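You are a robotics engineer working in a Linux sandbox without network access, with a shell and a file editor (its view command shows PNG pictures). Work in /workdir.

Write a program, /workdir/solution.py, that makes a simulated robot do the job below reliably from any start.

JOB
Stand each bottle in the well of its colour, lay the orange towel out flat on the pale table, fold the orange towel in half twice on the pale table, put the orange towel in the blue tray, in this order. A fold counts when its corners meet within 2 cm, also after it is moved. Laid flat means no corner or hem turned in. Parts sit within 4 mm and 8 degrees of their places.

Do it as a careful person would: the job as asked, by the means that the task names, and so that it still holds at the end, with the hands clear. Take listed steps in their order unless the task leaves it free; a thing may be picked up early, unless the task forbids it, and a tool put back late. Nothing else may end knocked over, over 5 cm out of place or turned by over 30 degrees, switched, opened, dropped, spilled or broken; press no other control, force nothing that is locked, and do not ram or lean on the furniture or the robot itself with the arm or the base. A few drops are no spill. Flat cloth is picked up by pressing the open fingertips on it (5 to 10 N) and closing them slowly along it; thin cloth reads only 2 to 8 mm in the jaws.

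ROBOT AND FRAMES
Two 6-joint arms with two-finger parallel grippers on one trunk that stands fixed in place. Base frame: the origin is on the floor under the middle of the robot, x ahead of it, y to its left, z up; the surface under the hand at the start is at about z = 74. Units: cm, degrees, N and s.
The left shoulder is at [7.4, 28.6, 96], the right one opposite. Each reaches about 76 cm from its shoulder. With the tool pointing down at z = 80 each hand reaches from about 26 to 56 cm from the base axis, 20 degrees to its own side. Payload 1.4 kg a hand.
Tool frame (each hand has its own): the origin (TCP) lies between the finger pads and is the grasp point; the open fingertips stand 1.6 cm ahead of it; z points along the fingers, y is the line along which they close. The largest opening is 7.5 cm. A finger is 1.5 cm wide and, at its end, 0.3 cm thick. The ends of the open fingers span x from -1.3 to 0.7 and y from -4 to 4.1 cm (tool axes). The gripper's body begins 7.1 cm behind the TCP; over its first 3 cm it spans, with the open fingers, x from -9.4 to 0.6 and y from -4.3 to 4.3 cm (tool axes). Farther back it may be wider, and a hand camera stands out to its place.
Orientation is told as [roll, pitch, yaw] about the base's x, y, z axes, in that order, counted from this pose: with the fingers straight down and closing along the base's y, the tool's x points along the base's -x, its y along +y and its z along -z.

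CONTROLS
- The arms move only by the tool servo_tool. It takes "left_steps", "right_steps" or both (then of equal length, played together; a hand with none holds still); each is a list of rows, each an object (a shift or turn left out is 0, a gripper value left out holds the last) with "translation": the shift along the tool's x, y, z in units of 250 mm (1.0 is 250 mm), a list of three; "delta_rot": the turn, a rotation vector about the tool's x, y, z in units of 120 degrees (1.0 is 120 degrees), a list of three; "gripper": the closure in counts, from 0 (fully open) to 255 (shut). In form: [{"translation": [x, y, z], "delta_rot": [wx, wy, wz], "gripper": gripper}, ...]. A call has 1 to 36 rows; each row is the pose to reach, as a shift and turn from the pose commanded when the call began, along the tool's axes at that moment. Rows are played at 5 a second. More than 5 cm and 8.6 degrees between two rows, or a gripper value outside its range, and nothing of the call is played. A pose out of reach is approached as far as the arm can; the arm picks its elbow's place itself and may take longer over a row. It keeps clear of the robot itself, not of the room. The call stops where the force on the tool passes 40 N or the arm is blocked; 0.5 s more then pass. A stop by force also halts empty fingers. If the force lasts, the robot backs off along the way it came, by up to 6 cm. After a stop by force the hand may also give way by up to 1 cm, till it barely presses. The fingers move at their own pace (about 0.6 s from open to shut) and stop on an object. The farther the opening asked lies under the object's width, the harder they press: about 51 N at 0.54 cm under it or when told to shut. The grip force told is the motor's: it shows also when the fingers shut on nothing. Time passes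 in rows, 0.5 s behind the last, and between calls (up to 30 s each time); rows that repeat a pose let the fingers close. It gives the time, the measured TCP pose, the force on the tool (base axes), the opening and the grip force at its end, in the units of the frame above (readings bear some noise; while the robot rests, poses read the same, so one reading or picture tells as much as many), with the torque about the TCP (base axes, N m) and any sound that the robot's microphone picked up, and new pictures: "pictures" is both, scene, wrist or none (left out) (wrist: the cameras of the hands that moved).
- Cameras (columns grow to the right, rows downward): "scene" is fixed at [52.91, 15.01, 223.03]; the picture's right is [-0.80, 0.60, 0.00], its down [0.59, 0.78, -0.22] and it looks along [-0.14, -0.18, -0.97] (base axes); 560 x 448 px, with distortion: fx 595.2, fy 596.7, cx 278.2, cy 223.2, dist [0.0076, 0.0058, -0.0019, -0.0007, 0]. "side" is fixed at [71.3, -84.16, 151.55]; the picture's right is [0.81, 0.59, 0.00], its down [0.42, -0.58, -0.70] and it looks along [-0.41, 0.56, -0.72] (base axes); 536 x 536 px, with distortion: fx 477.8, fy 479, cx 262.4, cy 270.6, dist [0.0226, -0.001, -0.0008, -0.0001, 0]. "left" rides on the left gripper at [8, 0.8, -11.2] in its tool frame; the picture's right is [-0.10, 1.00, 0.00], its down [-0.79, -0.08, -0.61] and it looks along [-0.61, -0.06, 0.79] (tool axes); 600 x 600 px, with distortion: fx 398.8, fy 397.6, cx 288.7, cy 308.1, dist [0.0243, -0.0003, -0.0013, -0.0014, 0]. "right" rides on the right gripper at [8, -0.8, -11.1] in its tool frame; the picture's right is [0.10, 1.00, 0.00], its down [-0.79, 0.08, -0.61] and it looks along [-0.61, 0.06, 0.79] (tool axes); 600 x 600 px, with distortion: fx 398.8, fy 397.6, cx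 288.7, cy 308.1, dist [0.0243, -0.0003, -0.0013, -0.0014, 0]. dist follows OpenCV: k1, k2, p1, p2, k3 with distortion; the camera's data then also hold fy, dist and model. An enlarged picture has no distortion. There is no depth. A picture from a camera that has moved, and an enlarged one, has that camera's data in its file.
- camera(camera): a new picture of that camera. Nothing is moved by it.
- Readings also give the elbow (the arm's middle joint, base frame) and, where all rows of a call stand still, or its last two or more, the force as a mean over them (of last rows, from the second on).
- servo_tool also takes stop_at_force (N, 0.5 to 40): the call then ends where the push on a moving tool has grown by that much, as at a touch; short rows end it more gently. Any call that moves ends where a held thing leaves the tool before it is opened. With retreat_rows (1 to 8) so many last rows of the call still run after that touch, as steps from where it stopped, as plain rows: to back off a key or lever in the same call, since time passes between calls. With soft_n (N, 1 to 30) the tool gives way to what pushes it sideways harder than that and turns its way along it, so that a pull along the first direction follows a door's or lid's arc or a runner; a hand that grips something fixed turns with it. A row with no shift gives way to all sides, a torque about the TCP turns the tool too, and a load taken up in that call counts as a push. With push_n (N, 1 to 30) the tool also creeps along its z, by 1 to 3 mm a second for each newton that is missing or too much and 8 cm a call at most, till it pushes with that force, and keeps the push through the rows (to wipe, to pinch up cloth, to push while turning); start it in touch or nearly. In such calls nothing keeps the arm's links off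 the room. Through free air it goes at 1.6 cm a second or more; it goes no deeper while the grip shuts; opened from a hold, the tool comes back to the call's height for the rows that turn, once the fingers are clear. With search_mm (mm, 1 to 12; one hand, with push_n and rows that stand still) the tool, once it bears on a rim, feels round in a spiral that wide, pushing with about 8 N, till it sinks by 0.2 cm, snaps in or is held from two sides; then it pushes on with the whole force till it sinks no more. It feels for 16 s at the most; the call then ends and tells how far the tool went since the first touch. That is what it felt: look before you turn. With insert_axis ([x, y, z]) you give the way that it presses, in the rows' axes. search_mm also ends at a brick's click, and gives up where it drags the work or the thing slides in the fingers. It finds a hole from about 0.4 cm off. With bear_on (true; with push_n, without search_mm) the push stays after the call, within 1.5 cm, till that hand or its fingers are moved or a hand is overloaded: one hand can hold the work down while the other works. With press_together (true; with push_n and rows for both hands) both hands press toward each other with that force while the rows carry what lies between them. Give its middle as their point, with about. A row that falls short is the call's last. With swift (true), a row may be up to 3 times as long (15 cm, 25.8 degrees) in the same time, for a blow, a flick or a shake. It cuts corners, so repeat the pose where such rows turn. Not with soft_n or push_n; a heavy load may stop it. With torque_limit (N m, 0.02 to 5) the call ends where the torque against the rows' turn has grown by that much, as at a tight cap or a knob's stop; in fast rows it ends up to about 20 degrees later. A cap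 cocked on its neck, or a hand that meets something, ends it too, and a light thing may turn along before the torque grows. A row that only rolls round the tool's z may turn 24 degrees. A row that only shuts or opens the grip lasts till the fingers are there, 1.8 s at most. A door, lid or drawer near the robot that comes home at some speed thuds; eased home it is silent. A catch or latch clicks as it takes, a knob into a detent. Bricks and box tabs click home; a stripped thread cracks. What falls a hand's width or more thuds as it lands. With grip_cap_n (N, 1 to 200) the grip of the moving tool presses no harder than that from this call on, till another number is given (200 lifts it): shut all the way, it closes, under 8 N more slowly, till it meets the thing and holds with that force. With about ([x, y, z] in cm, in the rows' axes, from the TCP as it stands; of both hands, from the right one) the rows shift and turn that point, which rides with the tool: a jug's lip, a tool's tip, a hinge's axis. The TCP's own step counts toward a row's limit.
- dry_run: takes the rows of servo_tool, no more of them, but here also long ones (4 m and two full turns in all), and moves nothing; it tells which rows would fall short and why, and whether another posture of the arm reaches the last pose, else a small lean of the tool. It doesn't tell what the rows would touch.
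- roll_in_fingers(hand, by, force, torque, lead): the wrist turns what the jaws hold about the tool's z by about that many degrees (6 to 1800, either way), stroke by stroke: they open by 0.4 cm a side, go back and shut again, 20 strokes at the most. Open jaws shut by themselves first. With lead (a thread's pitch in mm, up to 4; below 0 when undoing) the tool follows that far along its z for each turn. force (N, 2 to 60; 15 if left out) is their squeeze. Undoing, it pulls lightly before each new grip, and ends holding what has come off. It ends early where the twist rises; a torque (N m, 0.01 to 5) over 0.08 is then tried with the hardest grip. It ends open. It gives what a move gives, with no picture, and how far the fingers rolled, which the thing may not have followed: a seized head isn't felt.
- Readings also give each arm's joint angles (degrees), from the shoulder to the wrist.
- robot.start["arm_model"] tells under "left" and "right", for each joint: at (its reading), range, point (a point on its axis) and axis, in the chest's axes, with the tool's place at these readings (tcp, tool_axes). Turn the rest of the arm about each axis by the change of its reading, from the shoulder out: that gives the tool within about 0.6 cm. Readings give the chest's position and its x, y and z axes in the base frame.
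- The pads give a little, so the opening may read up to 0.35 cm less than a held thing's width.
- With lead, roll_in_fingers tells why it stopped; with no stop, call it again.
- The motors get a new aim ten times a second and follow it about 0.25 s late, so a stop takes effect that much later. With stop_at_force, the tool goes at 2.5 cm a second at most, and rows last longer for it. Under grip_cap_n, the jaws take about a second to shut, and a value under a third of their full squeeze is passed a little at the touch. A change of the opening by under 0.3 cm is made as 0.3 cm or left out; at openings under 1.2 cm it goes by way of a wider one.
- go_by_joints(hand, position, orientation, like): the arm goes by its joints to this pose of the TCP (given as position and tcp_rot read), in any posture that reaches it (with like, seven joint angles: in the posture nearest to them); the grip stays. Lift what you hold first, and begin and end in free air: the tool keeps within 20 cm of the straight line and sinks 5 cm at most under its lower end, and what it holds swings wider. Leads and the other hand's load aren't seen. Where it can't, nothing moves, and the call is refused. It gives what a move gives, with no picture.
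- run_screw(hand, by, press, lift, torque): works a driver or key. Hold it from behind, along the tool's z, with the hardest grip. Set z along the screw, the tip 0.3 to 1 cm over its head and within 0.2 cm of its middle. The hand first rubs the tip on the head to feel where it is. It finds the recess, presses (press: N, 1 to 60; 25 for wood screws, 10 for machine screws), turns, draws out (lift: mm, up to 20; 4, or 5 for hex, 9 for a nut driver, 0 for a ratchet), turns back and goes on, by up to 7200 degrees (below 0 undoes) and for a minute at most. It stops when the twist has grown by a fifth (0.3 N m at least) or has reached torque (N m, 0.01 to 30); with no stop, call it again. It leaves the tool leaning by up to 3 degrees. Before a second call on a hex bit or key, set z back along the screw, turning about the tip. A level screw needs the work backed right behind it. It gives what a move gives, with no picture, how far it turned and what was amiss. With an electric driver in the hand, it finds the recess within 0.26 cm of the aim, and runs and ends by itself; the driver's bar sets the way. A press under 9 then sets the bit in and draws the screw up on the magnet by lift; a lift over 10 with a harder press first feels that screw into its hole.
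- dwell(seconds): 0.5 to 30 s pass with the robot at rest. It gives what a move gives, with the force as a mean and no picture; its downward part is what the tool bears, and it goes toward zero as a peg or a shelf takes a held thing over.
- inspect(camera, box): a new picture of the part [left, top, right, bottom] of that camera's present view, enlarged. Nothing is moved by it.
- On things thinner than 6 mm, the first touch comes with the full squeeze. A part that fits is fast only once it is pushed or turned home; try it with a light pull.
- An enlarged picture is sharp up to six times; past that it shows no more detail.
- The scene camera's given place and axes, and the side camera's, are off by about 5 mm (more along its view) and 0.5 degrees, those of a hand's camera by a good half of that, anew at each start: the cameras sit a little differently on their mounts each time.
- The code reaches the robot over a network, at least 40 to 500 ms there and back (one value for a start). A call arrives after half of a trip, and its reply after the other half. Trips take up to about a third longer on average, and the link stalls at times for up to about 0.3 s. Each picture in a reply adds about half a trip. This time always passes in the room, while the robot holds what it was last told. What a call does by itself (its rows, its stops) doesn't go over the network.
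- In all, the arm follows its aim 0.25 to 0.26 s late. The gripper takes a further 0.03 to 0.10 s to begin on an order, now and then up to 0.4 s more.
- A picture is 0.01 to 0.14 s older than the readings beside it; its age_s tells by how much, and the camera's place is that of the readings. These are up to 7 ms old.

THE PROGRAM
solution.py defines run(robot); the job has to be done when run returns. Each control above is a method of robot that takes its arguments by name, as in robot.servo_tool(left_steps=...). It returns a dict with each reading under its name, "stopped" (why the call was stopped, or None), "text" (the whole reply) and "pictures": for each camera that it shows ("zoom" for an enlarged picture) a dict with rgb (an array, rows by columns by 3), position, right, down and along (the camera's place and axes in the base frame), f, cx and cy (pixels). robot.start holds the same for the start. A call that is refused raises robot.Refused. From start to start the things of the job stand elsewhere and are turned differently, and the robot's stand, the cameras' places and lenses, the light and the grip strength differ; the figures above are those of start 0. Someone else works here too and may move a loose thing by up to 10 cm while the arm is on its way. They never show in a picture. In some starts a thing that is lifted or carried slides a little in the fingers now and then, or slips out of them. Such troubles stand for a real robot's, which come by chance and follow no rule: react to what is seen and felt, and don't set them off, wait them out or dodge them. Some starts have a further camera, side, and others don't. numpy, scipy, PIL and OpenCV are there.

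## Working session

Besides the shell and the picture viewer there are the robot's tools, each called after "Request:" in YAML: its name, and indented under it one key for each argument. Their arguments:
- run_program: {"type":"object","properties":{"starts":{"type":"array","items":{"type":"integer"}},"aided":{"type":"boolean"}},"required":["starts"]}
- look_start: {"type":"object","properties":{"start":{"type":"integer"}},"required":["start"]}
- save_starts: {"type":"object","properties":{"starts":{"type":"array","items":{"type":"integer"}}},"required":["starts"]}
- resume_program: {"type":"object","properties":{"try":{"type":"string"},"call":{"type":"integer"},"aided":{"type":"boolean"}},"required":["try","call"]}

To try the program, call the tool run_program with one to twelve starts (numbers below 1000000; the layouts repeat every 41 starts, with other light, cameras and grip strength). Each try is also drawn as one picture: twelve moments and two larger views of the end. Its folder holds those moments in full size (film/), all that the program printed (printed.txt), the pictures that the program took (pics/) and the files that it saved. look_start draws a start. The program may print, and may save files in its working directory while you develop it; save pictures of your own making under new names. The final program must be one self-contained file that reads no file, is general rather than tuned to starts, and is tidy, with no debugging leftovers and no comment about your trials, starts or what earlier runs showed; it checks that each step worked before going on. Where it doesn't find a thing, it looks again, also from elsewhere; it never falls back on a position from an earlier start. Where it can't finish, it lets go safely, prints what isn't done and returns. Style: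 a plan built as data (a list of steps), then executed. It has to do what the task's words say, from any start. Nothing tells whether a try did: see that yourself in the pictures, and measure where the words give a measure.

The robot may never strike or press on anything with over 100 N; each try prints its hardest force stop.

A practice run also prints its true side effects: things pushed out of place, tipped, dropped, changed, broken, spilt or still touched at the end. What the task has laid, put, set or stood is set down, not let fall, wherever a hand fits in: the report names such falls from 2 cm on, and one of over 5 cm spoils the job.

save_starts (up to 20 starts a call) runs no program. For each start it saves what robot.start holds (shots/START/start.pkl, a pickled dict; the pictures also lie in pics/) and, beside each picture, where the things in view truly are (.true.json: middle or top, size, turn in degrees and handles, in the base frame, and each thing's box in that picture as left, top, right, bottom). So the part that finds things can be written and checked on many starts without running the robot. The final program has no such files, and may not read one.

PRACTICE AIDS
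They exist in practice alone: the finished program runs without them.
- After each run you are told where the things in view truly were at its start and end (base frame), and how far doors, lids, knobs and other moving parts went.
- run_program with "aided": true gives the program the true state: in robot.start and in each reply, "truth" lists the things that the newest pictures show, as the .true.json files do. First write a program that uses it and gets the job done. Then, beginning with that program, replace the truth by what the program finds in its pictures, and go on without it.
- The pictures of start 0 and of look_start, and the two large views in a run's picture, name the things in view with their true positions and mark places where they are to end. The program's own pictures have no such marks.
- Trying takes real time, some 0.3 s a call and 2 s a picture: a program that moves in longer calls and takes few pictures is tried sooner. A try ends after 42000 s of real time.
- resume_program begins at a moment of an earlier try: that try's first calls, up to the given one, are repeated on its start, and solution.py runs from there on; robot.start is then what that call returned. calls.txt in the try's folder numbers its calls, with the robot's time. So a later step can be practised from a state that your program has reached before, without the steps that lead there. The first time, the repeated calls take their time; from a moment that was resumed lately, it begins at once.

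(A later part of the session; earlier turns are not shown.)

```bash
cd /workdir && cat src/p5_bottles.py; cat src/dbg.py
```

```text
# ---------------------------------------------------------------- bottles

BOTTLE_SQUEEZE = 40
PAD = np.array([0.0, 0.0, 0.8])
YAWS = np.arange(0, 360, 15)

# The hand, the tool's pose in the bottle's frame, the jaws' opening and where the bottle goes.
Transfer = namedtuple("Transfer", "hand grip opening place")
Held = namedtuple("Held", "hand colour grip")


def joined(a, b):
    """Pose b, given in the frame of pose a, in the base frame."""
    return Pose(a.p + (a.R @ b.p[..., None])[..., 0], a.R @ b.R)


def inverted(pose):
    return Pose(-pose.p @ pose.R, pose.R.T)


def grip_at(height, R):
    return Pose(height * UP - R @ PAD, R)


def aloft(pose):
    return Pose(at_height(pose.p, TRAVEL_Z + 2.5), pose.R)


def search_table(rig, room):
    """Find the wall and the towel; gives points that take in the bottles and their holder."""
    clear_view(rig, Grid((17, -15), (55, 55), 4).points(), room.obstacles())
    view, points = rig.look(TABLE.corners()), TABLE.points()
    room.wall = room.wall or find_wall(view)

    def where(mask):
        return points[morph(mask_from_above(view, mask, TABLE), cv2.MORPH_OPEN, 2)][::7]

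    room.cloth = where(coloured(view, "orange") & broad_patches(view, "orange"))
    white = (norm(tint(view)) < 0.12) & (view.rgb[..., 1] * view.balance[1] > 100)
    things = where(np.any([coloured(view, colour) for colour in COLOURS] + [white], axis=0)
                   & ~broad_patches(view, "pale blue"))
    things = things[np.all((things[:, :2] > [16, -35]) & (things[:, :2] < 72), axis=1)
                    & (local(room.wall, things)[:, 1] < -0.8) & ~behind_arms(rig, things)]
    if not len(things):
        raise Trouble("the bottles are not in sight")
    return (things[:, None] + circle(5, count=8)).reshape(-1, 3)


def survey_bench(rig, room):
    """Find the holder, the board and the bottles in a scene view."""
    raise_hands(rig, room.obstacles())
    if len(room.bottles) < len(COLOURS):
        extent = search_table(rig, room)
    else:
        extent = np.vstack([bottle.p + circle(11, count=8) for bottle in room.bottles.values()]
                           + [placed(room.holder.pose, rectangle(34, 16))])
    clear_view(rig, extent[extent[:, 0] > 16], room.obstacles())
    view = rig.look(extent)
    room.bottles = {}
    room.holder = find_holder(view)
    room.board = find_board(view, room.holder)
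    for colour in COLOURS:
        if not room.held or colour != room.held.colour:
            with contextlib.suppress(Trouble):
                room.bottles[colour] = find_bottle(view, room, colour)


def reach_cost(rig, hand, poses, obstacles, opening):
    """The cost of coming down to these poses from above."""
    rise = aloft(poses).p - poses.p
    return sum(weight * awkwardness(rig, hand, shifted(poses, share * rise), obstacles, opening)
               for share, weight in ((0, 1), (0.35, 0.2), (1, 0.5)))


def plan_transfer(rig, room, colour, leans, spins, height, places, place_costs=0.0):
    """The cost of the easiest way to take a bottle to one of these places, and that way."""
    obstacles, openings, plans = room.obstacles(but=[colour]), (5.0, 3.8), []
    for hand, lean in itertools.product(HANDS, leans):
        grips = grip_at(height, attitude(spins, lean))
        picks = joined(room.bottles[colour], grips)
        taking = np.array([reach_cost(rig, hand, picks, obstacles, opening) + 5 - opening
                           for opening in openings])
        if np.isinf(taking.min()):
            continue
        ends = joined(places, chosen(grips, 0))
        total = (taking[..., None] + reach_cost(rig, hand, ends, obstacles, 3.9) + place_costs
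                 + (norm(inverse(hand, picks)[:, None] - inverse(hand, ends)) / 200) ** 2)
        wide, k, m = np.unravel_index(total.argmin(), total.shape)
        place = joined(chosen(ends, m), inverted(chosen(grips, k)))
        plans.append((total.min() + ((lean - np.median(leans)) / 25) ** 2 + 2 * (hand == "right"),
                      Transfer(hand, chosen(grips, k), openings[wide], place)))
    return min(plans, key=lambda plan: plan[0], default=(np.inf, None))


def colourless(view):
    """Where a view shows the dark fingers, deep shade or a label."""
    dark = (view.rgb * view.balance).max(-1) < 75
    return morph(dark | (norm(tint(view)) < 0.17), cv2.MORPH_OPEN, 2)


def see_bottle(view, room, colour):
    """The misfit and the pose of a resting bottle in a hand camera's view."""
    guess = room.bottles[colour]
    region = np.vstack([circle(BOTTLE_RADIUS + 3, z) for z in (-2, BOTTLE_HEIGHT + 2)])
    mask = bottle_mask(view, colour, room.holder, placed(guess, region))
    others = [morph(coloured(view, other), cv2.MORPH_OPEN, 7) for other in COLOURS if other != colour]
    misfit, seen = refit_bottle(view, mask, guess, np.any([colourless(view) & ~mask] + others, axis=0))
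    dbg("before grip", colour, misfit, seen.p - guess.p); dbg_bottle(view, mask, seen, room)  #dbg
    return misfit, seen


def holds_bottle(rig, room):
    return bool(room.held) and 2.3 < rig.arms[room.held.hand].opening < 3.2


def fetch_bottle(rig, room, colour, transfer):
    """Pick a bottle up and bring it high over its place."""
    hand, bottle = transfer.hand, room.bottles[colour]
    make_way(rig, opposite(hand), room.obstacles())
    pick = joined(bottle, transfer.grip)
    approach(rig, {hand: aloft(pick)}, room.obstacles(), opening=transfer.opening)
    if not rig.arms[hand].camera.shows(local(aloft(pick), placed(bottle, BOTTLE)), 25).all():
        rig.go(hand, shifted(pick, (5.5 if stands(bottle) else 3.5) * UP))
    misfit, seen = see_bottle(rig.hand_view(hand), room, colour)
    pick = joined(seen, transfer.grip)
    gap = clearance(hand, pick, room.obstacles(but=[colour]), transfer.opening)
    if misfit > 0.6 or norm(seen.p - bottle.p) > 3 or min(gap + 0.5, rig.arms[hand].slack(pick)) < 0:
        raise Trouble(f"the {colour} bottle is not where it was")
    descend(rig, hand, pick, 0.3)
    rig.set_jaws([hand], 0.0, rest=2, grip_cap_n=BOTTLE_SQUEEZE)
    if rig.arms[hand].opening > 2.9:
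        rig.call("dwell", seconds=0.7)
    room.held = Held(hand, colour, joined(inverted(seen), rig.arms[hand].pose))
    if not holds_bottle(rig, room):
        raise Trouble(f"the {hand} hand missed the {colour} bottle")
    del room.bottles[colour]
    rig.go(hand, shifted(pick, 1.5 * UP), aloft(pick))
    approach(rig, {hand: aloft(joined(transfer.place, transfer.grip))}, room.obstacles())


def held_pose(rig, room):
    if not holds_bottle(rig, room):
        raise Trouble(f"the {room.held.colour} bottle has left the {room.held.hand} hand")
    return joined(rig.arms[room.held.hand].pose, inverted(room.held.grip))


def lower_bottle(rig, room, place, up):
    """Lower the held bottle to the level of a place or to a touch; gives how far it stays above."""
    hand, arm = room.held.hand, rig.arms[room.held.hand]
    above = (held_pose(rig, room).p - place.p) @ up
    for level in np.linspace(above, -0.1, 2 + int(max(above, 0) / 1.6))[1:]:
        stopped = rig.move({hand: [shifted(arm.aim, (level - above) * up)]}, speed=3, loaded=True)
        above = (held_pose(rig, room).p - place.p) @ up
        dbg("lowered", level, local(place, held_pose(rig, room).p))  #dbg
        if above > level + (0.25 if arm.force[2] > 7 else 0.45):
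            if not stopped:
                rig.move({hand: [shifted(arm.aim, (above - level - 0.1) * up)]}, loaded=True)
            break
    return above


def release_bottle(rig, room, place):
    hand, room.bottles[room.held.colour] = room.held.hand, place
    rig.set_jaws([hand], 3.9, grip_cap_n=200, loaded=True)
    room.held = None
    rig.move({hand: [shifted(rig.arms[hand].aim, z * UP) for z in (1.5, 4.5)]})
    raise_hands(rig, room.obstacles(), [hand])


def set_bottle_down(rig, room, place):
    descend(rig, room.held.hand, shifted(joined(place, room.held.grip), 1.2 * UP), 0.5)
    lower_bottle(rig, room, place, UP)
    release_bottle(rig, room, place)


def sight_well(rig, room):
    """Fit the holder in the hand's camera, from where the hand and its load do not hide the well."""
    hand, colour, _ = room.held
    view, start = rig.hand_view(hand), rig.arms[hand].aim
    shifts = combinations(*[(0, -3, 3, -6, 6, -9, 9)] * 2, (0, 5)).T
    ring = placed(room.over_well(colour, 0), circle(RING_RADIUS))
    load = np.vstack([placed(held_pose(rig, room), BOTTLE), rig.arms[hand].tip])
    rows = view.pixel(ring - shifts[:, None])[..., 1]
    seen = (view.shows(ring - shifts[:, None], 10) & (rows < view.pixel(load)[:, 1].min())).mean(1)
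    if seen[0] < 0.6:
        poses = Pose(start.p + shifts, np.tile(start.R, (len(shifts), 1, 1)))
        cost = awkwardness(rig, hand, poses, room.obstacles(), 3.0) + norm(shifts) - 40 * seen
        rig.go(hand, chosen(poses, cost.argmin()))
        view = rig.hand_view(hand)
        rig.go(hand, start)
    room.holder = fit_holder(view, room.holder)


def insert_bottle(rig, room, colour):
    """Take a standing bottle to its well, and see that it stands there."""
    over_well = partial(room.over_well, colour)
    cost, transfer = plan_transfer(rig, room, colour, range(-50, 51, 10), YAWS, 4.4,
                                   stacked([over_well(-WELL_DEPTH, yaw) for yaw in YAWS]))
    if np.isinf(cost):
        raise Trouble(f"no grip takes the {colour} bottle to its well")
    hand, arm = transfer.hand, rig.arms[transfer.hand]
    facing = bearing(transfer.place.R[:, 0] @ room.holder.pose.R)
    dbg("INSERT", colour, cost, hand, transfer.grip.R[:, 2], transfer.opening)  #dbg
    fetch_bottle(rig, room, colour, transfer)
    sight_well(rig, room)
    descend(rig, hand, joined(over_well(1.2, facing), room.held.grip), 0.5)
    with contextlib.suppress(Trouble):
        room.holder = fit_holder(rig.hand_view(hand), room.holder)
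    rig.settle(hand, joined(over_well(0.6, facing), room.held.grip), 0.1)
    dbg("aligned", local(over_well(0), held_pose(rig, room).p))  #dbg
    seat, up = over_well(-WELL_DEPTH), room.holder.pose.R[:, 2]
    if lower_bottle(rig, room, seat, up) > 0.8:
        rig.move({hand: [arm.aim]}, rest=2, push_n=6, search_mm=6,
                 insert_axis=(-up @ arm.aim.R).tolist())
        dbg("SEARCHED", local(over_well(0), held_pose(rig, room).p))  #dbg
    if local(seat, held_pose(rig, room).p)[2] > 1.6:
        raise Trouble(f"the {colour} bottle does not go into its well")
    release_bottle(rig, room, seat)
    if not shows_seated(rig.hand_view(hand), room, colour):
        survey_bench(rig, room)


def free_places(room, colour, near, upright):
    """Poses in which a bottle can be put down with room around it, and a cost for each."""
    radius = BOTTLE_RADIUS if upright else BOTTLE_HEIGHT / 2
    spots = Grid((23, -6), (52, 56), 3).points().reshape(-1, 3)
    grounds = room.ground(spots[:, None] + circle(radius + 1.2, count=12))
    spots = at_height(spots, grounds[:, 0])
    gap = np.min([box_distance(box, spots + 2 * UP) for box in room.obstacles(but=[colour, "board"])]
                 + [room.off_towel(spots)], axis=0)
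    cost = 4 * np.clip(1 - (gap - radius) / 7, 0, 1) ** 2 + (norm(spots - near) / 40) ** 2
    fit = (np.ptp(grounds, axis=1) == 0) & (gap > radius + 1.5)
    spot, yaw = combinations(np.flatnonzero(fit), YAWS[::2]).astype(int)
    if upright:
        return Pose(spots[spot], turn_by(yaw[:, None] * UP)), cost[spot]
    return lying_pose(spots[spot], yaw), cost[spot]


def park_bottle(rig, room):
    """Put the held bottle down on a free place."""
    (hand, colour, grip), now = room.held, held_pose(rig, room)
    places, costs = free_places(room, colour, now.p, stands(now))
    costs += reach_cost(rig, hand, joined(places, grip), room.obstacles(), 3.9)
    if np.isinf(costs.min()):
        raise Trouble(f"there is no place to put the {colour} bottle down")
    place = chosen(places, costs.argmin())
    approach(rig, {hand: aloft(joined(place, grip))}, room.obstacles())
    set_bottle_down(rig, room, place)


def part_bottles(rig, room, colour):
    """Open the fingers in the groove between a lying bottle and its neighbour."""
    middles = {name: placed(bottle, 3 * UP) for name, bottle in room.bottles.items()
               if not stands(bottle)}
    pair = sorted(middles, key=lambda name: norm(middles[name] - middles[colour]))[:2]
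    groove = np.mean([middles[name] for name in pair], axis=0) + 1.05 * UP
    flip, lean = combinations((0, 180), range(-40, 41, 10))
    poses = tip_pose(groove, attitude(bearing(room.bottles[colour].R[:, 2]) + flip, lean))
    costs = {hand: awkwardness(rig, hand, poses, room.obstacles(but=pair), 3.0) + (lean / 25) ** 2
             for hand in HANDS}
    hand = min(HANDS, key=lambda name: costs[name].min())
    if not 2 < norm(middles[pair[0]] - middles[pair[-1]]) < 4.8 or np.isinf(costs[hand].min()):
        raise Trouble(f"the {colour} bottle lies where no hand can take it")
    pose = chosen(poses, costs[hand].argmin())
    make_way(rig, opposite(hand), room.obstacles())
    approach(rig, {hand: aloft(pose)}, room.obstacles(), opening=0.0)
    descend(rig, hand, shifted(pose, 1.2 * UP), 0.2)
    pose = shifted(rig.arms[hand].aim, -1.2 * UP)
    rig.go(hand, pose, opening=[0, 0, 1.3, 1.7, 2.1, 2.5, 2.9], loaded=True)
    rig.hand_view(hand)  #dbg
    rig.go(hand, aloft(pose))
    survey_bench(rig, room)


def plan_righting(rig, room, colour):
    """How to stand a lying bottle on a free place, or else lay it where that can be done."""
    def best(leans, height, places, costs):
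        few = np.argsort(costs)[:900]
        return min((plan_transfer(rig, room, colour, sign * leans, [spin], height,
                                  chosen(places, few), costs[few])
                    for sign, spin in ((1, 0), (-1, 180))), key=lambda plan: plan[0])

    near = room.bottles[colour].p
    cost, transfer = best(np.arange(36, 61, 6), 4.4, *free_places(room, colour, near, True))
    if cost < 12:
        return cost, transfer
    places, costs = free_places(room, colour, near, False)
    later = np.min([reach_cost(rig, hand, joined(places, grip_at(4.4, R)),
                               room.obstacles(but=[colour]), 5.0) + (hand == "right")
                    for hand in HANDS for R in (attitude(0, 54), attitude(180, -48))], axis=0)
    return best(np.arange(60, 121, 15), 3.0, places, costs + 2 * later)


def seat_bottle(rig, room, colour):
    """Stand a bottle in its well, by way of other places if it lies."""
    for _ in range(4):
        if colour not in room.bottles:
            raise Trouble(f"the {colour} bottle is not in sight")
        if stands(room.bottles[colour]):
            insert_bottle(rig, room, colour)
            return
        cost, transfer = plan_righting(rig, room, colour)
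        if np.isinf(cost):
            dbg("PART", colour)  #dbg
            part_bottles(rig, room, colour)
        else:
            dbg("STAND", colour, cost, transfer.hand, transfer.grip.R[:, 2], transfer.opening, transfer.place.p, stands(transfer.place))  #dbg
            fetch_bottle(rig, room, colour, transfer)
            set_bottle_down(rig, room, transfer.place)


def all_seated(room):
    return all(map(room.seated, COLOURS))


def seat_next_bottle(rig, room):
    """A well by the wall comes first, then standing bottles, then those with few neighbours."""
    def rank(colour):
        bottle = room.bottles.get(colour)
        if not bottle:
            return 9
        if local(room.wall, room.over_well(colour, 0).p)[1] > -7.5:
            return -1
        return 0 if stands(bottle) else sum(norm(other.p - bottle.p) < 4.5
                                            for other in room.bottles.values())

    colour = min(itertools.filterfalse(room.seated, COLOURS),
                 key=lambda colour: (room.tries[colour] // 2, rank(colour)))
    room.tries[colour] += 1
    seat_bottle(rig, room, colour)
    if all_seated(room):
        survey_bench(rig, room)



# ---- development only
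import pickle, traceback, sys, time
np.set_printoptions(precision=2, suppress=True, linewidth=220)
_LOG = open('log.txt', 'w', buffering=1)
_S = dict(n=0, t=0, truth={}, views=0, last=None)
def _f(x): return round(float(x), 2) if isinstance(x, (float, np.floating)) else x
def dbg(*a): print('[%d %.0fs]' % (_S['n'], _S['t']), *map(_f, a), file=_LOG)
def dbg_move(rig, hand, goal, reply, options):
    arm = rig.arms[hand]
    dbg('   mv', hand[0], 'tip', arm.tip, 'err', arm.read.p - goal.p, norm(turn_vector(goal.R.T @ arm.read.R)), 'F', arm.force, 'w', arm.opening, options or '', reply['stopped'] or '',
        [l for l in reply['text'].split('\n') if not l.startswith(('left_', 'right_', 'chest', 'time', 'left joints', 'right joints', 'stopped in'))] or '')
def dbg_view(rig, view, name):
    _S['views'] += 1
    view.id = _S['n']
    with open('views.pkl', 'ab') as f:
        pickle.dump(dict(n=_S['n'], name=name, jpg=cv2.imencode('.jpg', view.rgb, [1, 97, cv2.IMWRITE_JPEG_SAMPLING_FACTOR, cv2.IMWRITE_JPEG_SAMPLING_FACTOR_444])[1], K=view.K, pose=tuple(view.pose), balance=view.balance, truth=dict(_S['truth']),
                         tools={h: tuple(a.pose) for h, a in rig.arms.items()}, openings={h: a.opening for h, a in rig.arms.items()}), f)
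def dbg_img(name, rgb): cv2.imwrite('d%03d_%s.jpg' % (_S['n'], name), np.ascontiguousarray(rgb[..., ::-1]))
def truth(name): return _S['truth'].get(name)
def _take_truth(reply):
    for t in reply.get('truth') or []: _S['truth'][t['name']] = t
_call = Rig.call
def _logged(self, control, **k):
    _S['n'] += 1
    reply = _call(self, control, **k)
    _S['t'] = reply.get('time', _S['t']); _S['last'] = reply
    _take_truth(reply)
    return reply
Rig.call = _logged
def save_cal(rig):
    pickle.dump(dict(errors={h: a.errors for h, a in rig.arms.items()}, scene=tuple(rig.scene.pose), balance=rig.balance), open('cal.pkl', 'wb'))
def dbg_bottle(view, mask, pose, room):
    im = view.rgb.copy(); im[morph(mask, cv2.MORPH_GRADIENT, 1) & mask] = (0, 255, 255)
    cv2.polylines(im, [cv2.convexHull(np.round(view.pixel(placed(pose, BOTTLE))).astype(np.int32))], True, (255, 0, 255), 1)
    for w in WELLS: cv2.polylines(im, [np.round(np.clip(view.pixel(placed(room.holder.pose, w + circle(2.125))), -9000, 9000)).astype(np.int32)], True, (0, 0, 0), 1)
    dbg_img('b', im)

def _true_towel():
    t = truth('orange towel')
    if not t: return ''
    c = np.array(t['own_corners'])
    return ('TRUE', c.ravel(), 'top', t['top_z'], 'open', t['lies_open'], 'gaps03,12,01,23', np.array([norm((c[a] - c[b])[:2]) for a, b in ((0, 3), (1, 2), (0, 1), (2, 3))]))
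def dbg_towel(room):
    s = fit_sheet(room.towel)
    dbg('TOWEL area', area_within(room.towel.points), 'at', s.pose.p[:2], bearing(s.pose.R[:, 0]), 'sides', s.sides, 'ragged', s.ragged, 'flaws', [round(c.flaw, 1).item() for c in find_corners(room.towel)])
    dbg('     ', *_true_towel())
PICS = False
def dbg_side(rig, r=24):
    if not PICS or _S.get('side') is False: return
    try:
        if 'side' not in _S: _S['side'] = rig.call('camera', camera='side')['pictures']['side']
        p = np.mean([rig.arms[h].tip for h in holding(rig) or HANDS], axis=0); p[2] = (p[2] + 74) / 2
        v = View.of(_S['side']); px = v.pixel(p + circle(r)); c = px.mean(0); s = max(np.ptp(px, axis=0).max() / 2, 45)
        c = np.clip(c, s, np.array(v.rgb.shape[1::-1]) - s)
        dbg_img('side', rig.call('inspect', camera='side', box=[int(c[0] - s), int(c[1] - s), int(c[0] + s), int(c[1] + s)])['pictures']['zoom']['rgb'])
        dbg('     ', *_true_towel())
    except Trouble: _S['side'] = False
def dbg_hold(rig, side=False):
    if not PICS: return
    for h in holding(rig): rig.hand_view(h)
    if side: dbg_side(rig, 18)
    else: dbg('     ', *_true_towel())
CAP = 900
class Capped(Exception): pass
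def dbg_cap(more=0):
    if _S['t'] > CAP + more: raise Capped
_run, _calibrate = run, calibrate
def calibrate(rig, room): _calibrate(rig, room); save_cal(rig)
def run(robot):
    _take_truth(robot.start)
    try: _run(robot)
    except Capped: print('capped')
def dbg_lowest(view, mask, ray):
    im = view.rgb.copy(); im[morph(mask, cv2.MORPH_GRADIENT, 1) & mask] = (0, 255, 255)
    cv2.circle(im, tuple(int(v) for v in view.pixel(view.pose.p + 20 * ray)), 9, (255, 0, 255), 2)
    dbg_img('low', im[::-1, ::-1])
```

```bash
cd /workdir && cat src/p4_see.py src/p6_towel_see.py
```

```text
# ---------------------------------------------------------------- seeing rigid things

COLOURS = ("red", "purple", "yellow", "blue", "green")
# Hue, its tolerance and the least saturation, on logarithmic colour ratios.
HUES = {"red": (8, 20, 0.55), "purple": (-55, 25, 0.33), "yellow": (85, 13, 0.6),
        "blue": (-138, 26, 0.25), "green": (135, 22, 0.55), "orange": (49, 19, 0.52),
        "pale blue": (-157, 14, 0.22)}
TABLE = Grid((12, -85), (88, 64), 0.25)
BENCH = Grid((13, -12), (64, 64), 0.125)
DIRECTIONS = circle(1, count=36)[:, :2].T

BOTTLE_RADIUS, BOTTLE_HEIGHT = 1.45, 8.0
BOTTLE = np.vstack([circle(1.3), circle(1.42, 0.15), circle(1.42, 5.8), circle(0.83, 7.95)])
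HOLDER_SIZE, BOARD_SIZE, TRAY_SIZE = np.array([[24.4, 5.6, 2.8], [26, 19, 0.9], [33, 24, 3.5]])
BOARD_Z = TABLE_Z + BOARD_SIZE[2]
WELLS = np.outer(np.arange(-2, 3), [4.8, 0, 0])
RING_RADIUS, WELL_DEPTH = 1.91, 2.3
TRAY = np.vstack([corner + circle(2.2, z) for corner in rectangle(*TRAY_SIZE[:2] - 4.4)
                  for z in (2.0, TRAY_SIZE[2])])

# The pose of the holder's top face, and the place on it of each colour's well.
Holder = namedtuple("Holder", "pose wells")


def tint(view):
    return -np.diff(np.log(blurred(view.rgb, 0.7) * view.balance + 8), axis=-1) - [0.04, 0.08]


def coloured(view, colour, strength=1.0):
    hue, tolerance, least = HUES[colour]
    tints = tint(view)
    return (abs(wrapped(bearing(tints) - hue)) < tolerance) & (norm(tints) > strength * least)


def mask_from_above(view, mask, grid, z=TABLE_Z):
    return view.from_above(mask.astype(np.float32), grid, z) > 0.5


def broad_patches(view, colour):
    """Where a scene view shows more of a colour than a bottle has, with a margin."""
    broad = morph(mask_from_above(view, coloured(view, colour), TABLE), cv2.MORPH_ERODE, 9)
    return sample(morph(broad, cv2.MORPH_DILATE, 18), TABLE.pixel(view.table_points())) > 0.5


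def wooden(view):
    tints = tint(view)
    return ((abs(bearing(tints) - 65) < 25) & (abs(norm(tints) - 0.33) < 0.2)
            & (view.rgb[..., 1] * view.balance[1] > 55))


def moved(pose, change):
    """A pose that is shifted along the base's axes and turned about its own."""
    return Pose(pose.p + change[:3], pose.R @ turn_by(change[3:]))


def fit_outline(view, mask, shape, guess, spread, hidden=None):
    """The misfit and the pose at which a convex shape has the outline of the mask.

    spread tells how far each of the pose's six values may be from the guess.
    """
    outline = cv2.convexHull(np.argwhere(mask)[:, ::-1])[:, 0]
    seen = outline @ DIRECTIONS
    unseen = view.rgb.max(-1) == 0 if hidden is None else hidden | (view.rgb.max(-1) == 0)
    unseen[[0, -1]] = unseen[:, [0, -1]] = True
    cut_off = sample(morph(unseen, cv2.MORPH_DILATE, 3), outline[seen.argmax(0)]) > 0
    scale = norm(guess.p - view.pose.p) / view.K[0, 0]

    def misses(values):
        points = placed(moved(guess, values * spread), shape)
        over = (view.pixel(points) @ DIRECTIONS).max(0) - seen.max(0) - 0.3
        return np.where(cut_off, np.minimum(over, 0), over)

    values = least_squares(lambda v: np.r_[misses(v) / 1.5, v], np.zeros(6), loss="soft_l1",
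                           max_nfev=25).x
    return scale * np.sqrt(np.mean(misses(values) ** 2)), moved(guess, values * spread)


def ring_masks(view, grid, z):
    """For each colour, its thin traces on a grid."""
    masks = [mask_from_above(view, coloured(view, colour), grid, z) for colour in COLOURS]
    radius = round(0.45 / grid.step)
    return [mask & ~morph(morph(mask, cv2.MORPH_ERODE, radius), cv2.MORPH_DILATE, radius + 2)
            for mask in masks]


def find_holder(view):
    top = BOARD_Z + HOLDER_SIZE[2]
    off_ring = abs(norm(Grid.around([0, 0], 2.7, BENCH.step).points(0)) - RING_RADIUS)
    kernel = (off_ring < 0.25) / np.sum(off_ring < 0.25)
    rings = np.stack([cv2.filter2D(mask.astype(np.float32), -1, kernel)
                      for mask in ring_masks(view, BENCH, top)], -1)
    best = rings.max(-1)
    middles = BENCH.point(np.c_[np.unravel_index(np.argsort(-best, None)[:400], best.shape)], top)
    rows = middles[:, None, None] + WELLS @ turn_by(-np.arange(180)[:, None] * UP)
    scores = sample(best, BENCH.pixel(rows).reshape(len(middles), -1, 2)).reshape(-1, 5).sum(-1)
    if scores.max() < 1.0:
        raise Trouble("the bottle holder is not in sight")
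    row = rows.reshape(-1, 5, 3)[scores.argmax()]
    order = linear_sum_assignment(-sample(rings, BENCH.pixel(row)))[1]
    wells = {COLOURS[k]: well for k, well in zip(order, WELLS)}
    return fit_holder(view, Holder(frame(row[2], bearing(row[4] - row[0])), wells))


def fit_holder(view, holder):
    """The holder where this view shows its rings, which must be near where they are expected."""
    grid = Grid.around(holder.pose.p, 13.5, 0.06)
    spread = np.array([0.7, 0.7, 0.25, 1.0, 2.0, 2.0])
    traces = [grid.point(np.argwhere(mask)[::3], holder.pose.p[2])
              for mask in ring_masks(view, grid, holder.pose.p[2])]
    wells = np.repeat([holder.wells[colour] for colour in COLOURS], list(map(len, traces)), axis=0)
    rays = np.vstack(traces) - view.pose.p

    def off_ring(values):
        pose = moved(holder.pose, values * spread)
        eye, slopes = local(pose, view.pose.p), rays @ pose.R
        return norm(eye - slopes * eye[2] / slopes[:, 2:] - wells) - RING_RADIUS

    values = np.zeros(6)
    for band in (1.2, 0.6, 0.35):
        near = abs(off_ring(values)) < band
        if near.sum() < 250:
            raise Trouble("the bottle holder is not where it was")
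        weights = near * 40 / norm(rays)
        values = least_squares(lambda v: np.r_[weights * off_ring(v), v], values).x
    if near.sum() < 0.75 * np.sum(abs(off_ring(values)) < 0.8):
        raise Trouble("the bottle holder is not where it was")
    dbg("holder fit", near.sum(), np.sum(abs(off_ring(values)) < 0.8), off_ring(values)[near].std(), values * spread)  #dbg
    return holder._replace(pose=moved(holder.pose, values * spread))


def bottle_mask(view, colour, holder, region, barred=False):
    """What a view shows of a bottle within the hull of some points, without its well's ring."""
    mask = coloured(view, colour) & (hull_mask(view.rgb.shape, view.pixel(region)) > barred)
    well = holder.wells[colour]
    scale = view.K[0, 0] / norm(placed(holder.pose, well) - view.pose.p)
    marks = np.vstack([well + circle(2.7), well + rectangle(4, 5.6) - 2.5 * UP])
    mask &= (~hull_mask(mask.shape, view.pixel(placed(holder.pose, marks)))
             | morph(mask, cv2.MORPH_OPEN, int(np.ceil(0.33 * scale))))
    scale = view.K[0, 0] / norm(np.mean(region, axis=0) - view.pose.p)
    parts = patches(mask, 0.25 * scale ** 2)
    if not parts or parts[0].sum() < 2 * scale ** 2:
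        raise Trouble(f"the {colour} bottle is not in sight")
    apart = cv2.distanceTransform((~parts[0]).astype(np.uint8), cv2.DIST_L2, 3) / scale
    return np.any([part for part in parts if apart[part].min() < 2.9], axis=0)


def lying_pose(spot, facing):
    return Pose(spot + BOTTLE_RADIUS * UP - BOTTLE_HEIGHT / 2 * heading(facing),
                turn_by(np.multiply.outer(facing, UP)) @ turn("y", 90))


def stands(bottle):
    return bottle.R[2, 2] > 0.7


def refit_bottle(view, mask, guess, hidden=None):
    """Fit a resting bottle, which can only be shifted and turned on what bears it."""
    spread = np.array([3, 3, 0, 0 if stands(guess) else 30, 0, 0])
    return fit_outline(view, mask, BOTTLE, guess, spread, hidden)


def shows_seated(view, room, colour):
    """Whether a bottle's top shows over its well, if only palely where it glints."""
    top = placed(room.over_well(colour, -WELL_DEPTH), np.vstack([circle(1, 6.1), circle(0.6, 7.5)]))
    return sample(coloured(view, colour, 0.45), view.pixel(top)).mean() > 0.75


def find_bottle(view, room, colour):
    """The pose of a bottle: its origin is the middle of its bottom, and z points to its cap."""
    if shows_seated(view, room, colour):
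        return room.over_well(colour, -WELL_DEPTH)
    region = placed(room.wall, rectangle(90, 100) + [0, -50.1, 2])
    mask = bottle_mask(view, colour, room.holder, region, broad_patches(view, "pale blue"))
    middle = np.argwhere(mask).mean(0)[::-1]
    foot = view.point(middle, BOARD_Z + 3.8)
    trace = view.point(np.argwhere(mask)[:, ::-1], TABLE_Z + BOTTLE_RADIUS)
    along = bearing(np.linalg.eigh(np.cov(trace.T))[1][:, 2])
    foot, spot = (at_height(point, room.ground(point)) for point in (foot, trace.mean(0)))
    guesses = [frame(foot, 0), lying_pose(spot, along), lying_pose(spot, along + 180)]
    others = np.any([coloured(view, other) for other in COLOURS if other != colour], axis=0)
    fits = [refit_bottle(view, mask, guess, others) for guess in guesses]
    pose = min(fits, key=lambda fit: fit[0])[1]
    level = room.ground(placed(pose, 3 * UP)) + BOTTLE_RADIUS * (not stands(pose))
    misfit, pose = refit_bottle(view, mask, Pose(at_height(pose.p, level), pose.R), others)
    dbg("bottle", colour, [round(fit[0], 2) for fit in fits], pose.p, pose.R[:, 2])  #dbg
    if misfit > 0.65:
        raise Trouble(f"the {colour} bottle cannot be made out")
    return pose


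def find_board(view, holder):
    """The pose of the board along which the holder lies, from its four faint edges."""
    grid = Grid.around(holder.pose.p, 38, 0.2)
    bare = morph(mask_from_above(view, wooden(view), grid, BOARD_Z), cv2.MORPH_ERODE, 3)
    shades = np.dstack([np.log(view.rgb.mean(2) + 8), 3 * tint(view)]).astype(np.float32)
    shades = blurred(view.from_above(shades, grid, BOARD_Z), 1.0)
    slopes = [bare[..., None] * np.clip(np.gradient(shades, axis=k), -0.03, 0.03) for k in (0, 1)]
    cells = np.round(BOARD_SIZE[:2] / grid.step).astype(int)
    offsets = grid.points(0) - at_height(holder.pose.p, 0)
    candidates = []
    for yaw in bearing(holder.pose.R[:, 0]) + np.arange(-36, 37, 1.5):
        R = turn("z", yaw)
        pixels = grid.pixel(holder.pose.p + offsets @ R.T)
        score = -9.0 * (norm(offsets) > 20)
        for k, window in enumerate([(cells[1], 1), (1, cells[0])]):
            across = sample(R[0, k] * slopes[0] + R[1, k] * slopes[1], pixels)
            edge = np.sqrt(norm(cv2.blur(across, window)))
            score += np.roll(edge, cells[k] // 2, k) + np.roll(edge, -cells[k] // 2, k)
        middle = holder.pose.p + R @ offsets.reshape(-1, 3)[score.argmax()]
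        candidates.append((score.max(), Pose(at_height(middle, TABLE_Z), R)))
    return max(candidates, key=lambda candidate: candidate[0])[1]


def find_wall(view):
    """A frame at the table's left end, where a wall stands; its y points into the wall."""
    wood = morph(mask_from_above(view, wooden(view), TABLE), cv2.MORPH_OPEN, 3)
    top = (patches(wood) or [wood])[0]
    rows = np.arange(30, 200, 5)
    ends = TABLE.point(np.c_[rows, top.shape[1] - top[rows, ::-1].argmax(1)])
    lines = [frame(end, facing) for end in ends for facing in range(-4, 5)]

    def support(line):
        beyond = local(line, ends)[:, 1]
        return np.sum(abs(beyond) < 0.3) - 2 * np.sum(beyond > 1)

    return max(lines, key=support)


def find_tray(view, hidden):
    region = hull_mask(view.rgb.shape, view.pixel(TABLE.corners()))
    scale = view.K[0, 0] / (view.pose.p[2] - TABLE_Z)
    parts = patches(morph(coloured(view, "pale blue") & region, cv2.MORPH_OPEN, 2), 12 * scale ** 2)
    if not parts or parts[0].sum() < 80 * scale ** 2:
        raise Trouble("the blue tray is not in sight")
    # An arm or the towel may cut the tray's picture in pieces.
    middles = [np.argwhere(part).mean(0) / scale for part in parts]
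    mask = np.any([part for part, at in zip(parts, middles) if norm(at - middles[0]) < 32], axis=0)
    trace = view.point(np.argwhere(mask)[:, ::-1], TABLE_Z + TRAY_SIZE[2])
    middle, _, yaw = cv2.minAreaRect(trace[:, :2].astype(np.float32))
    misfit, pose = min((fit_outline(view, mask, TRAY, frame(at_height(middle, TABLE_Z), facing),
                                    np.array([20, 20, 0, 0, 0, 60]), hidden | coloured(view, "orange"))
                        for facing in (0, yaw, yaw + 90)), key=lambda fit: fit[0])
    dbg("tray", misfit, pose.p, bearing(pose.R[:, 0]))  #dbg
    if misfit > 0.8:
        raise Trouble("the blue tray cannot be made out")
    return frame(pose.p, (bearing(pose.R[:, 0]) + 90) % 180 - 90)


def slab(pose, size, rounding=0.0, berth=0.0):
    return Box(shifted(pose, size[2] / 2 * UP), size / 2 - rounding, rounding, berth)


class Room:
    """Where the rigid things were last seen."""

    def __init__(self):
        self.wall = self.board = self.tray = self.holder = self.held = self.towel = None
        self.tray_shift, self.misses, self.laid, self.packet_facing = 0.0, 0, None, 0.0
        self.bottles, self.tries, self.calibrated, self.lead = {}, Counter(), False, "right"
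        self.cloth = np.zeros((0, 3))

    def off_towel(self, points):
        return np.min(norm(points[:, None] - self.cloth), axis=1, initial=99)

    def ground(self, point):
        on_board = np.all(abs(local(self.board, point))[..., :2] < BOARD_SIZE[:2] / 2 + 0.7, -1)
        return np.where(on_board, BOARD_Z, TABLE_Z)

    def over_well(self, colour, height, facing=0):
        pose, wells = self.holder
        return Pose(placed(pose, wells[colour] + height * UP), pose.R @ turn("z", facing))

    def seated(self, colour):
        bottle = self.bottles.get(colour)
        return bool(bottle and norm(bottle.p - self.over_well(colour, -WELL_DEPTH).p) < 0.7)

    def obstacles(self, but=()):
        berth = 1.2 * all(map(self.seated, COLOURS))
        boxes = {colour: Box(Pose(placed(bottle, 4 * UP), bottle.R), 2.8 * UP, BOTTLE_RADIUS, berth)
                 for colour, bottle in self.bottles.items()}
        if self.wall:
            boxes["wall"] = slab(shifted(self.wall, [0, 5, -10]), np.array([200, 10, 200]))
        if self.holder:
            boxes["holder"] = slab(shifted(self.holder.pose, -HOLDER_SIZE[2] * UP), HOLDER_SIZE)
        if self.board:
            boxes["board"] = slab(self.board, BOARD_SIZE)
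        if self.tray:
            boxes["tray"] = slab(self.tray, TRAY_SIZE, 0.5, 0.8)
        return [box for name, box in boxes.items() if name not in but]


# ---------------------------------------------------------------- seeing the towel

TOWEL_LENGTH, TOWEL_WIDTH, LAYER = 44.8, 29.8, 0.6
# Points of the outline, anticlockwise and a quarter of a cm apart, and which of them are truly
# the towel's edge rather than that of the picture or of an arm.
Outline = namedtuple("Outline", "points sure")
# inward halves the corner; flaw is near 0 where it is square and sharp, with straight sides.
Corner = namedtuple("Corner", "point inward angle flaw")
# Corners and sides run anticlockwise from the near left; ragged is the outline's distance from them.
Sheet = namedtuple("Sheet", "pose corners sides ragged")


def find_towel(view, hidden, height=LAYER):
    """The towel's outline in a view; hidden tells which points of the table cannot be seen."""
    orange = coloured(view, "orange")
    parts = patches(morph(mask_from_above(view, orange, TABLE), cv2.MORPH_OPEN, 3), 900)
    if not parts:
        raise Trouble("the orange towel is not in sight")
    extent = TABLE.point(np.argwhere(parts[0]))
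    grid = Grid(extent.min(0) - 5, extent.max(0) + 5, 0.08)
    mask = morph(mask_from_above(view, orange, grid, TABLE_Z + 0.7 * height), cv2.MORPH_OPEN, 2)
    contours = cv2.findContours(mask.astype(np.uint8), cv2.RETR_EXTERNAL, cv2.CHAIN_APPROX_NONE)[0]
    points = smoothed(grid.point(max(contours, key=cv2.contourArea)[:, 0, ::-1]), 2)
    along = np.r_[0, np.cumsum(norm(np.diff(points, axis=0)))]
    points = np.stack([np.interp(np.arange(0, along[-1], 0.25), along, v) for v in points.T], -1)
    beside = points + 0.7 * unit(np.cross(np.roll(points, -2, 0) - np.roll(points, 2, 0), UP))
    on_wood = minimum_filter1d(sample(wooden(view), view.pixel(beside)), 7, mode="wrap") > 0.9
    return Outline(points, view.shows(points, 4) & (on_wood | ~hidden(points)))


def smoothed(loop, sigma):
    return gaussian_filter1d(loop, sigma, axis=0, mode="wrap")


def area_within(points):
    return np.cross(points, np.roll(points, -1, 0))[:, 2].sum() / 2


def find_corners(outline):
    """All places where the outline juts out."""
    loop = smoothed(outline.points, 1.2)
    near, middle, far = (np.array([np.roll(loop, -k, 0), np.roll(loop, k, 0)]) for k in (4, 10, 16))
    sides = unit(far - near)
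    angle = (bearing(sides[1]) - bearing(sides[0])) % 360
    bent = norm(np.cross(middle - near, sides)).sum(0)
    blunt = norm(np.cross(outline.points - near, sides)).sum(0)
    flaw = ((angle - 88) / 15) ** 2 + (bent / 0.2) ** 2 + (np.maximum(blunt - 0.25, 0) / 0.3) ** 2
    jut = (bearing(middle[1] - loop) - bearing(middle[0] - loop)) % 360
    peaks = ((jut == minimum_filter1d(jut, 21, mode="wrap")) & (jut < 155)
             & minimum_filter1d(outline.sure, 17, mode="wrap"))
    inward = unit(np.cross(UP, middle[0] - middle[1]))
    return [Corner(outline.points[k], inward[k], angle[k], flaw[k]) for k in np.flatnonzero(peaks)]


def sight_lowest(view):
    """The line of sight to the lowest point of the hanging towel, if that is in view."""
    mask = morph(coloured(view, "orange"), cv2.MORPH_OPEN, 3)
    for part in patches(mask, 1500):
        rays = unit(view.ray(np.argwhere(part)[:, ::-1]))
        if rays[:, 2].max() > 0.4:
            dbg_lowest(view, mask, unit(rays[rays[:, 2] < rays[:, 2].min() + 0.015].mean(0)))  #dbg
            return view.pose.p, unit(rays[rays[:, 2] < rays[:, 2].min() + 0.015].mean(0))
    return None


def crossing(sights, guess):
    """The point nearest to lines of sight, and by how much they miss it; guess settles what they leave open."""
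    def misses(point):
        return np.array([np.cross(point - eye, ray) for eye, ray in sights])

    point = least_squares(lambda point: np.append(misses(point), 0.06 * (point - guess)[:2]), guess).x
    return point, norm(misses(point)).max()


def edge_between(left, right):
    """A frame in the middle of an edge, with its y toward the left end."""
    return frame(at_height((left + right) / 2, TABLE_Z), bearing(left - right) - 90)


def fit_sheet(outline):
    """The four-sided figure that is nearest to an outline."""
    facing = (cv2.minAreaRect(outline.points[:, :2].astype(np.float32))[2] + 45) % 90 - 45
    corners = outline.points[(outline.points @ heading(facing + 135 + 90 * np.arange(4)).T).argmax(0)]
    sides = np.roll(corners, -1, 0) - corners
    inside = np.cross(unit(sides), outline.points[:, None] - corners)[..., 2].min(1)
    facing = bearing(sides[1] - sides[3] + np.cross(UP, sides[0] - sides[2]))
    return Sheet(frame(corners.mean(0), facing), corners, norm(sides), abs(inside).max())


def find_far_edge(outline, near, width):
    """The frame of the edge that stays on the table while the one at near is lifted."""
    points = outline.points[outline.sure]
    points = points[local(near, points)[:, 0] > 12]
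    if len(points) < 40:
        raise Trouble("the towel's far edge is not in sight")
    guess = Pose(placed(near, [np.percentile(local(near, points)[:, 0], 85), 0, 0]), near.R)
    points = points[local(guess, points)[:, 0] > -9]
    spread = np.array([5, 2, 0, 0, 0, 8])

    def misses(values):
        seen = local(moved(guess, values * spread), points)
        return np.r_[np.maximum(seen[:, 0], abs(seen[:, 1]) - width / 2) / 0.3, values]

    return moved(guess, spread * least_squares(misses, np.zeros(6), loss="soft_l1").x)
```

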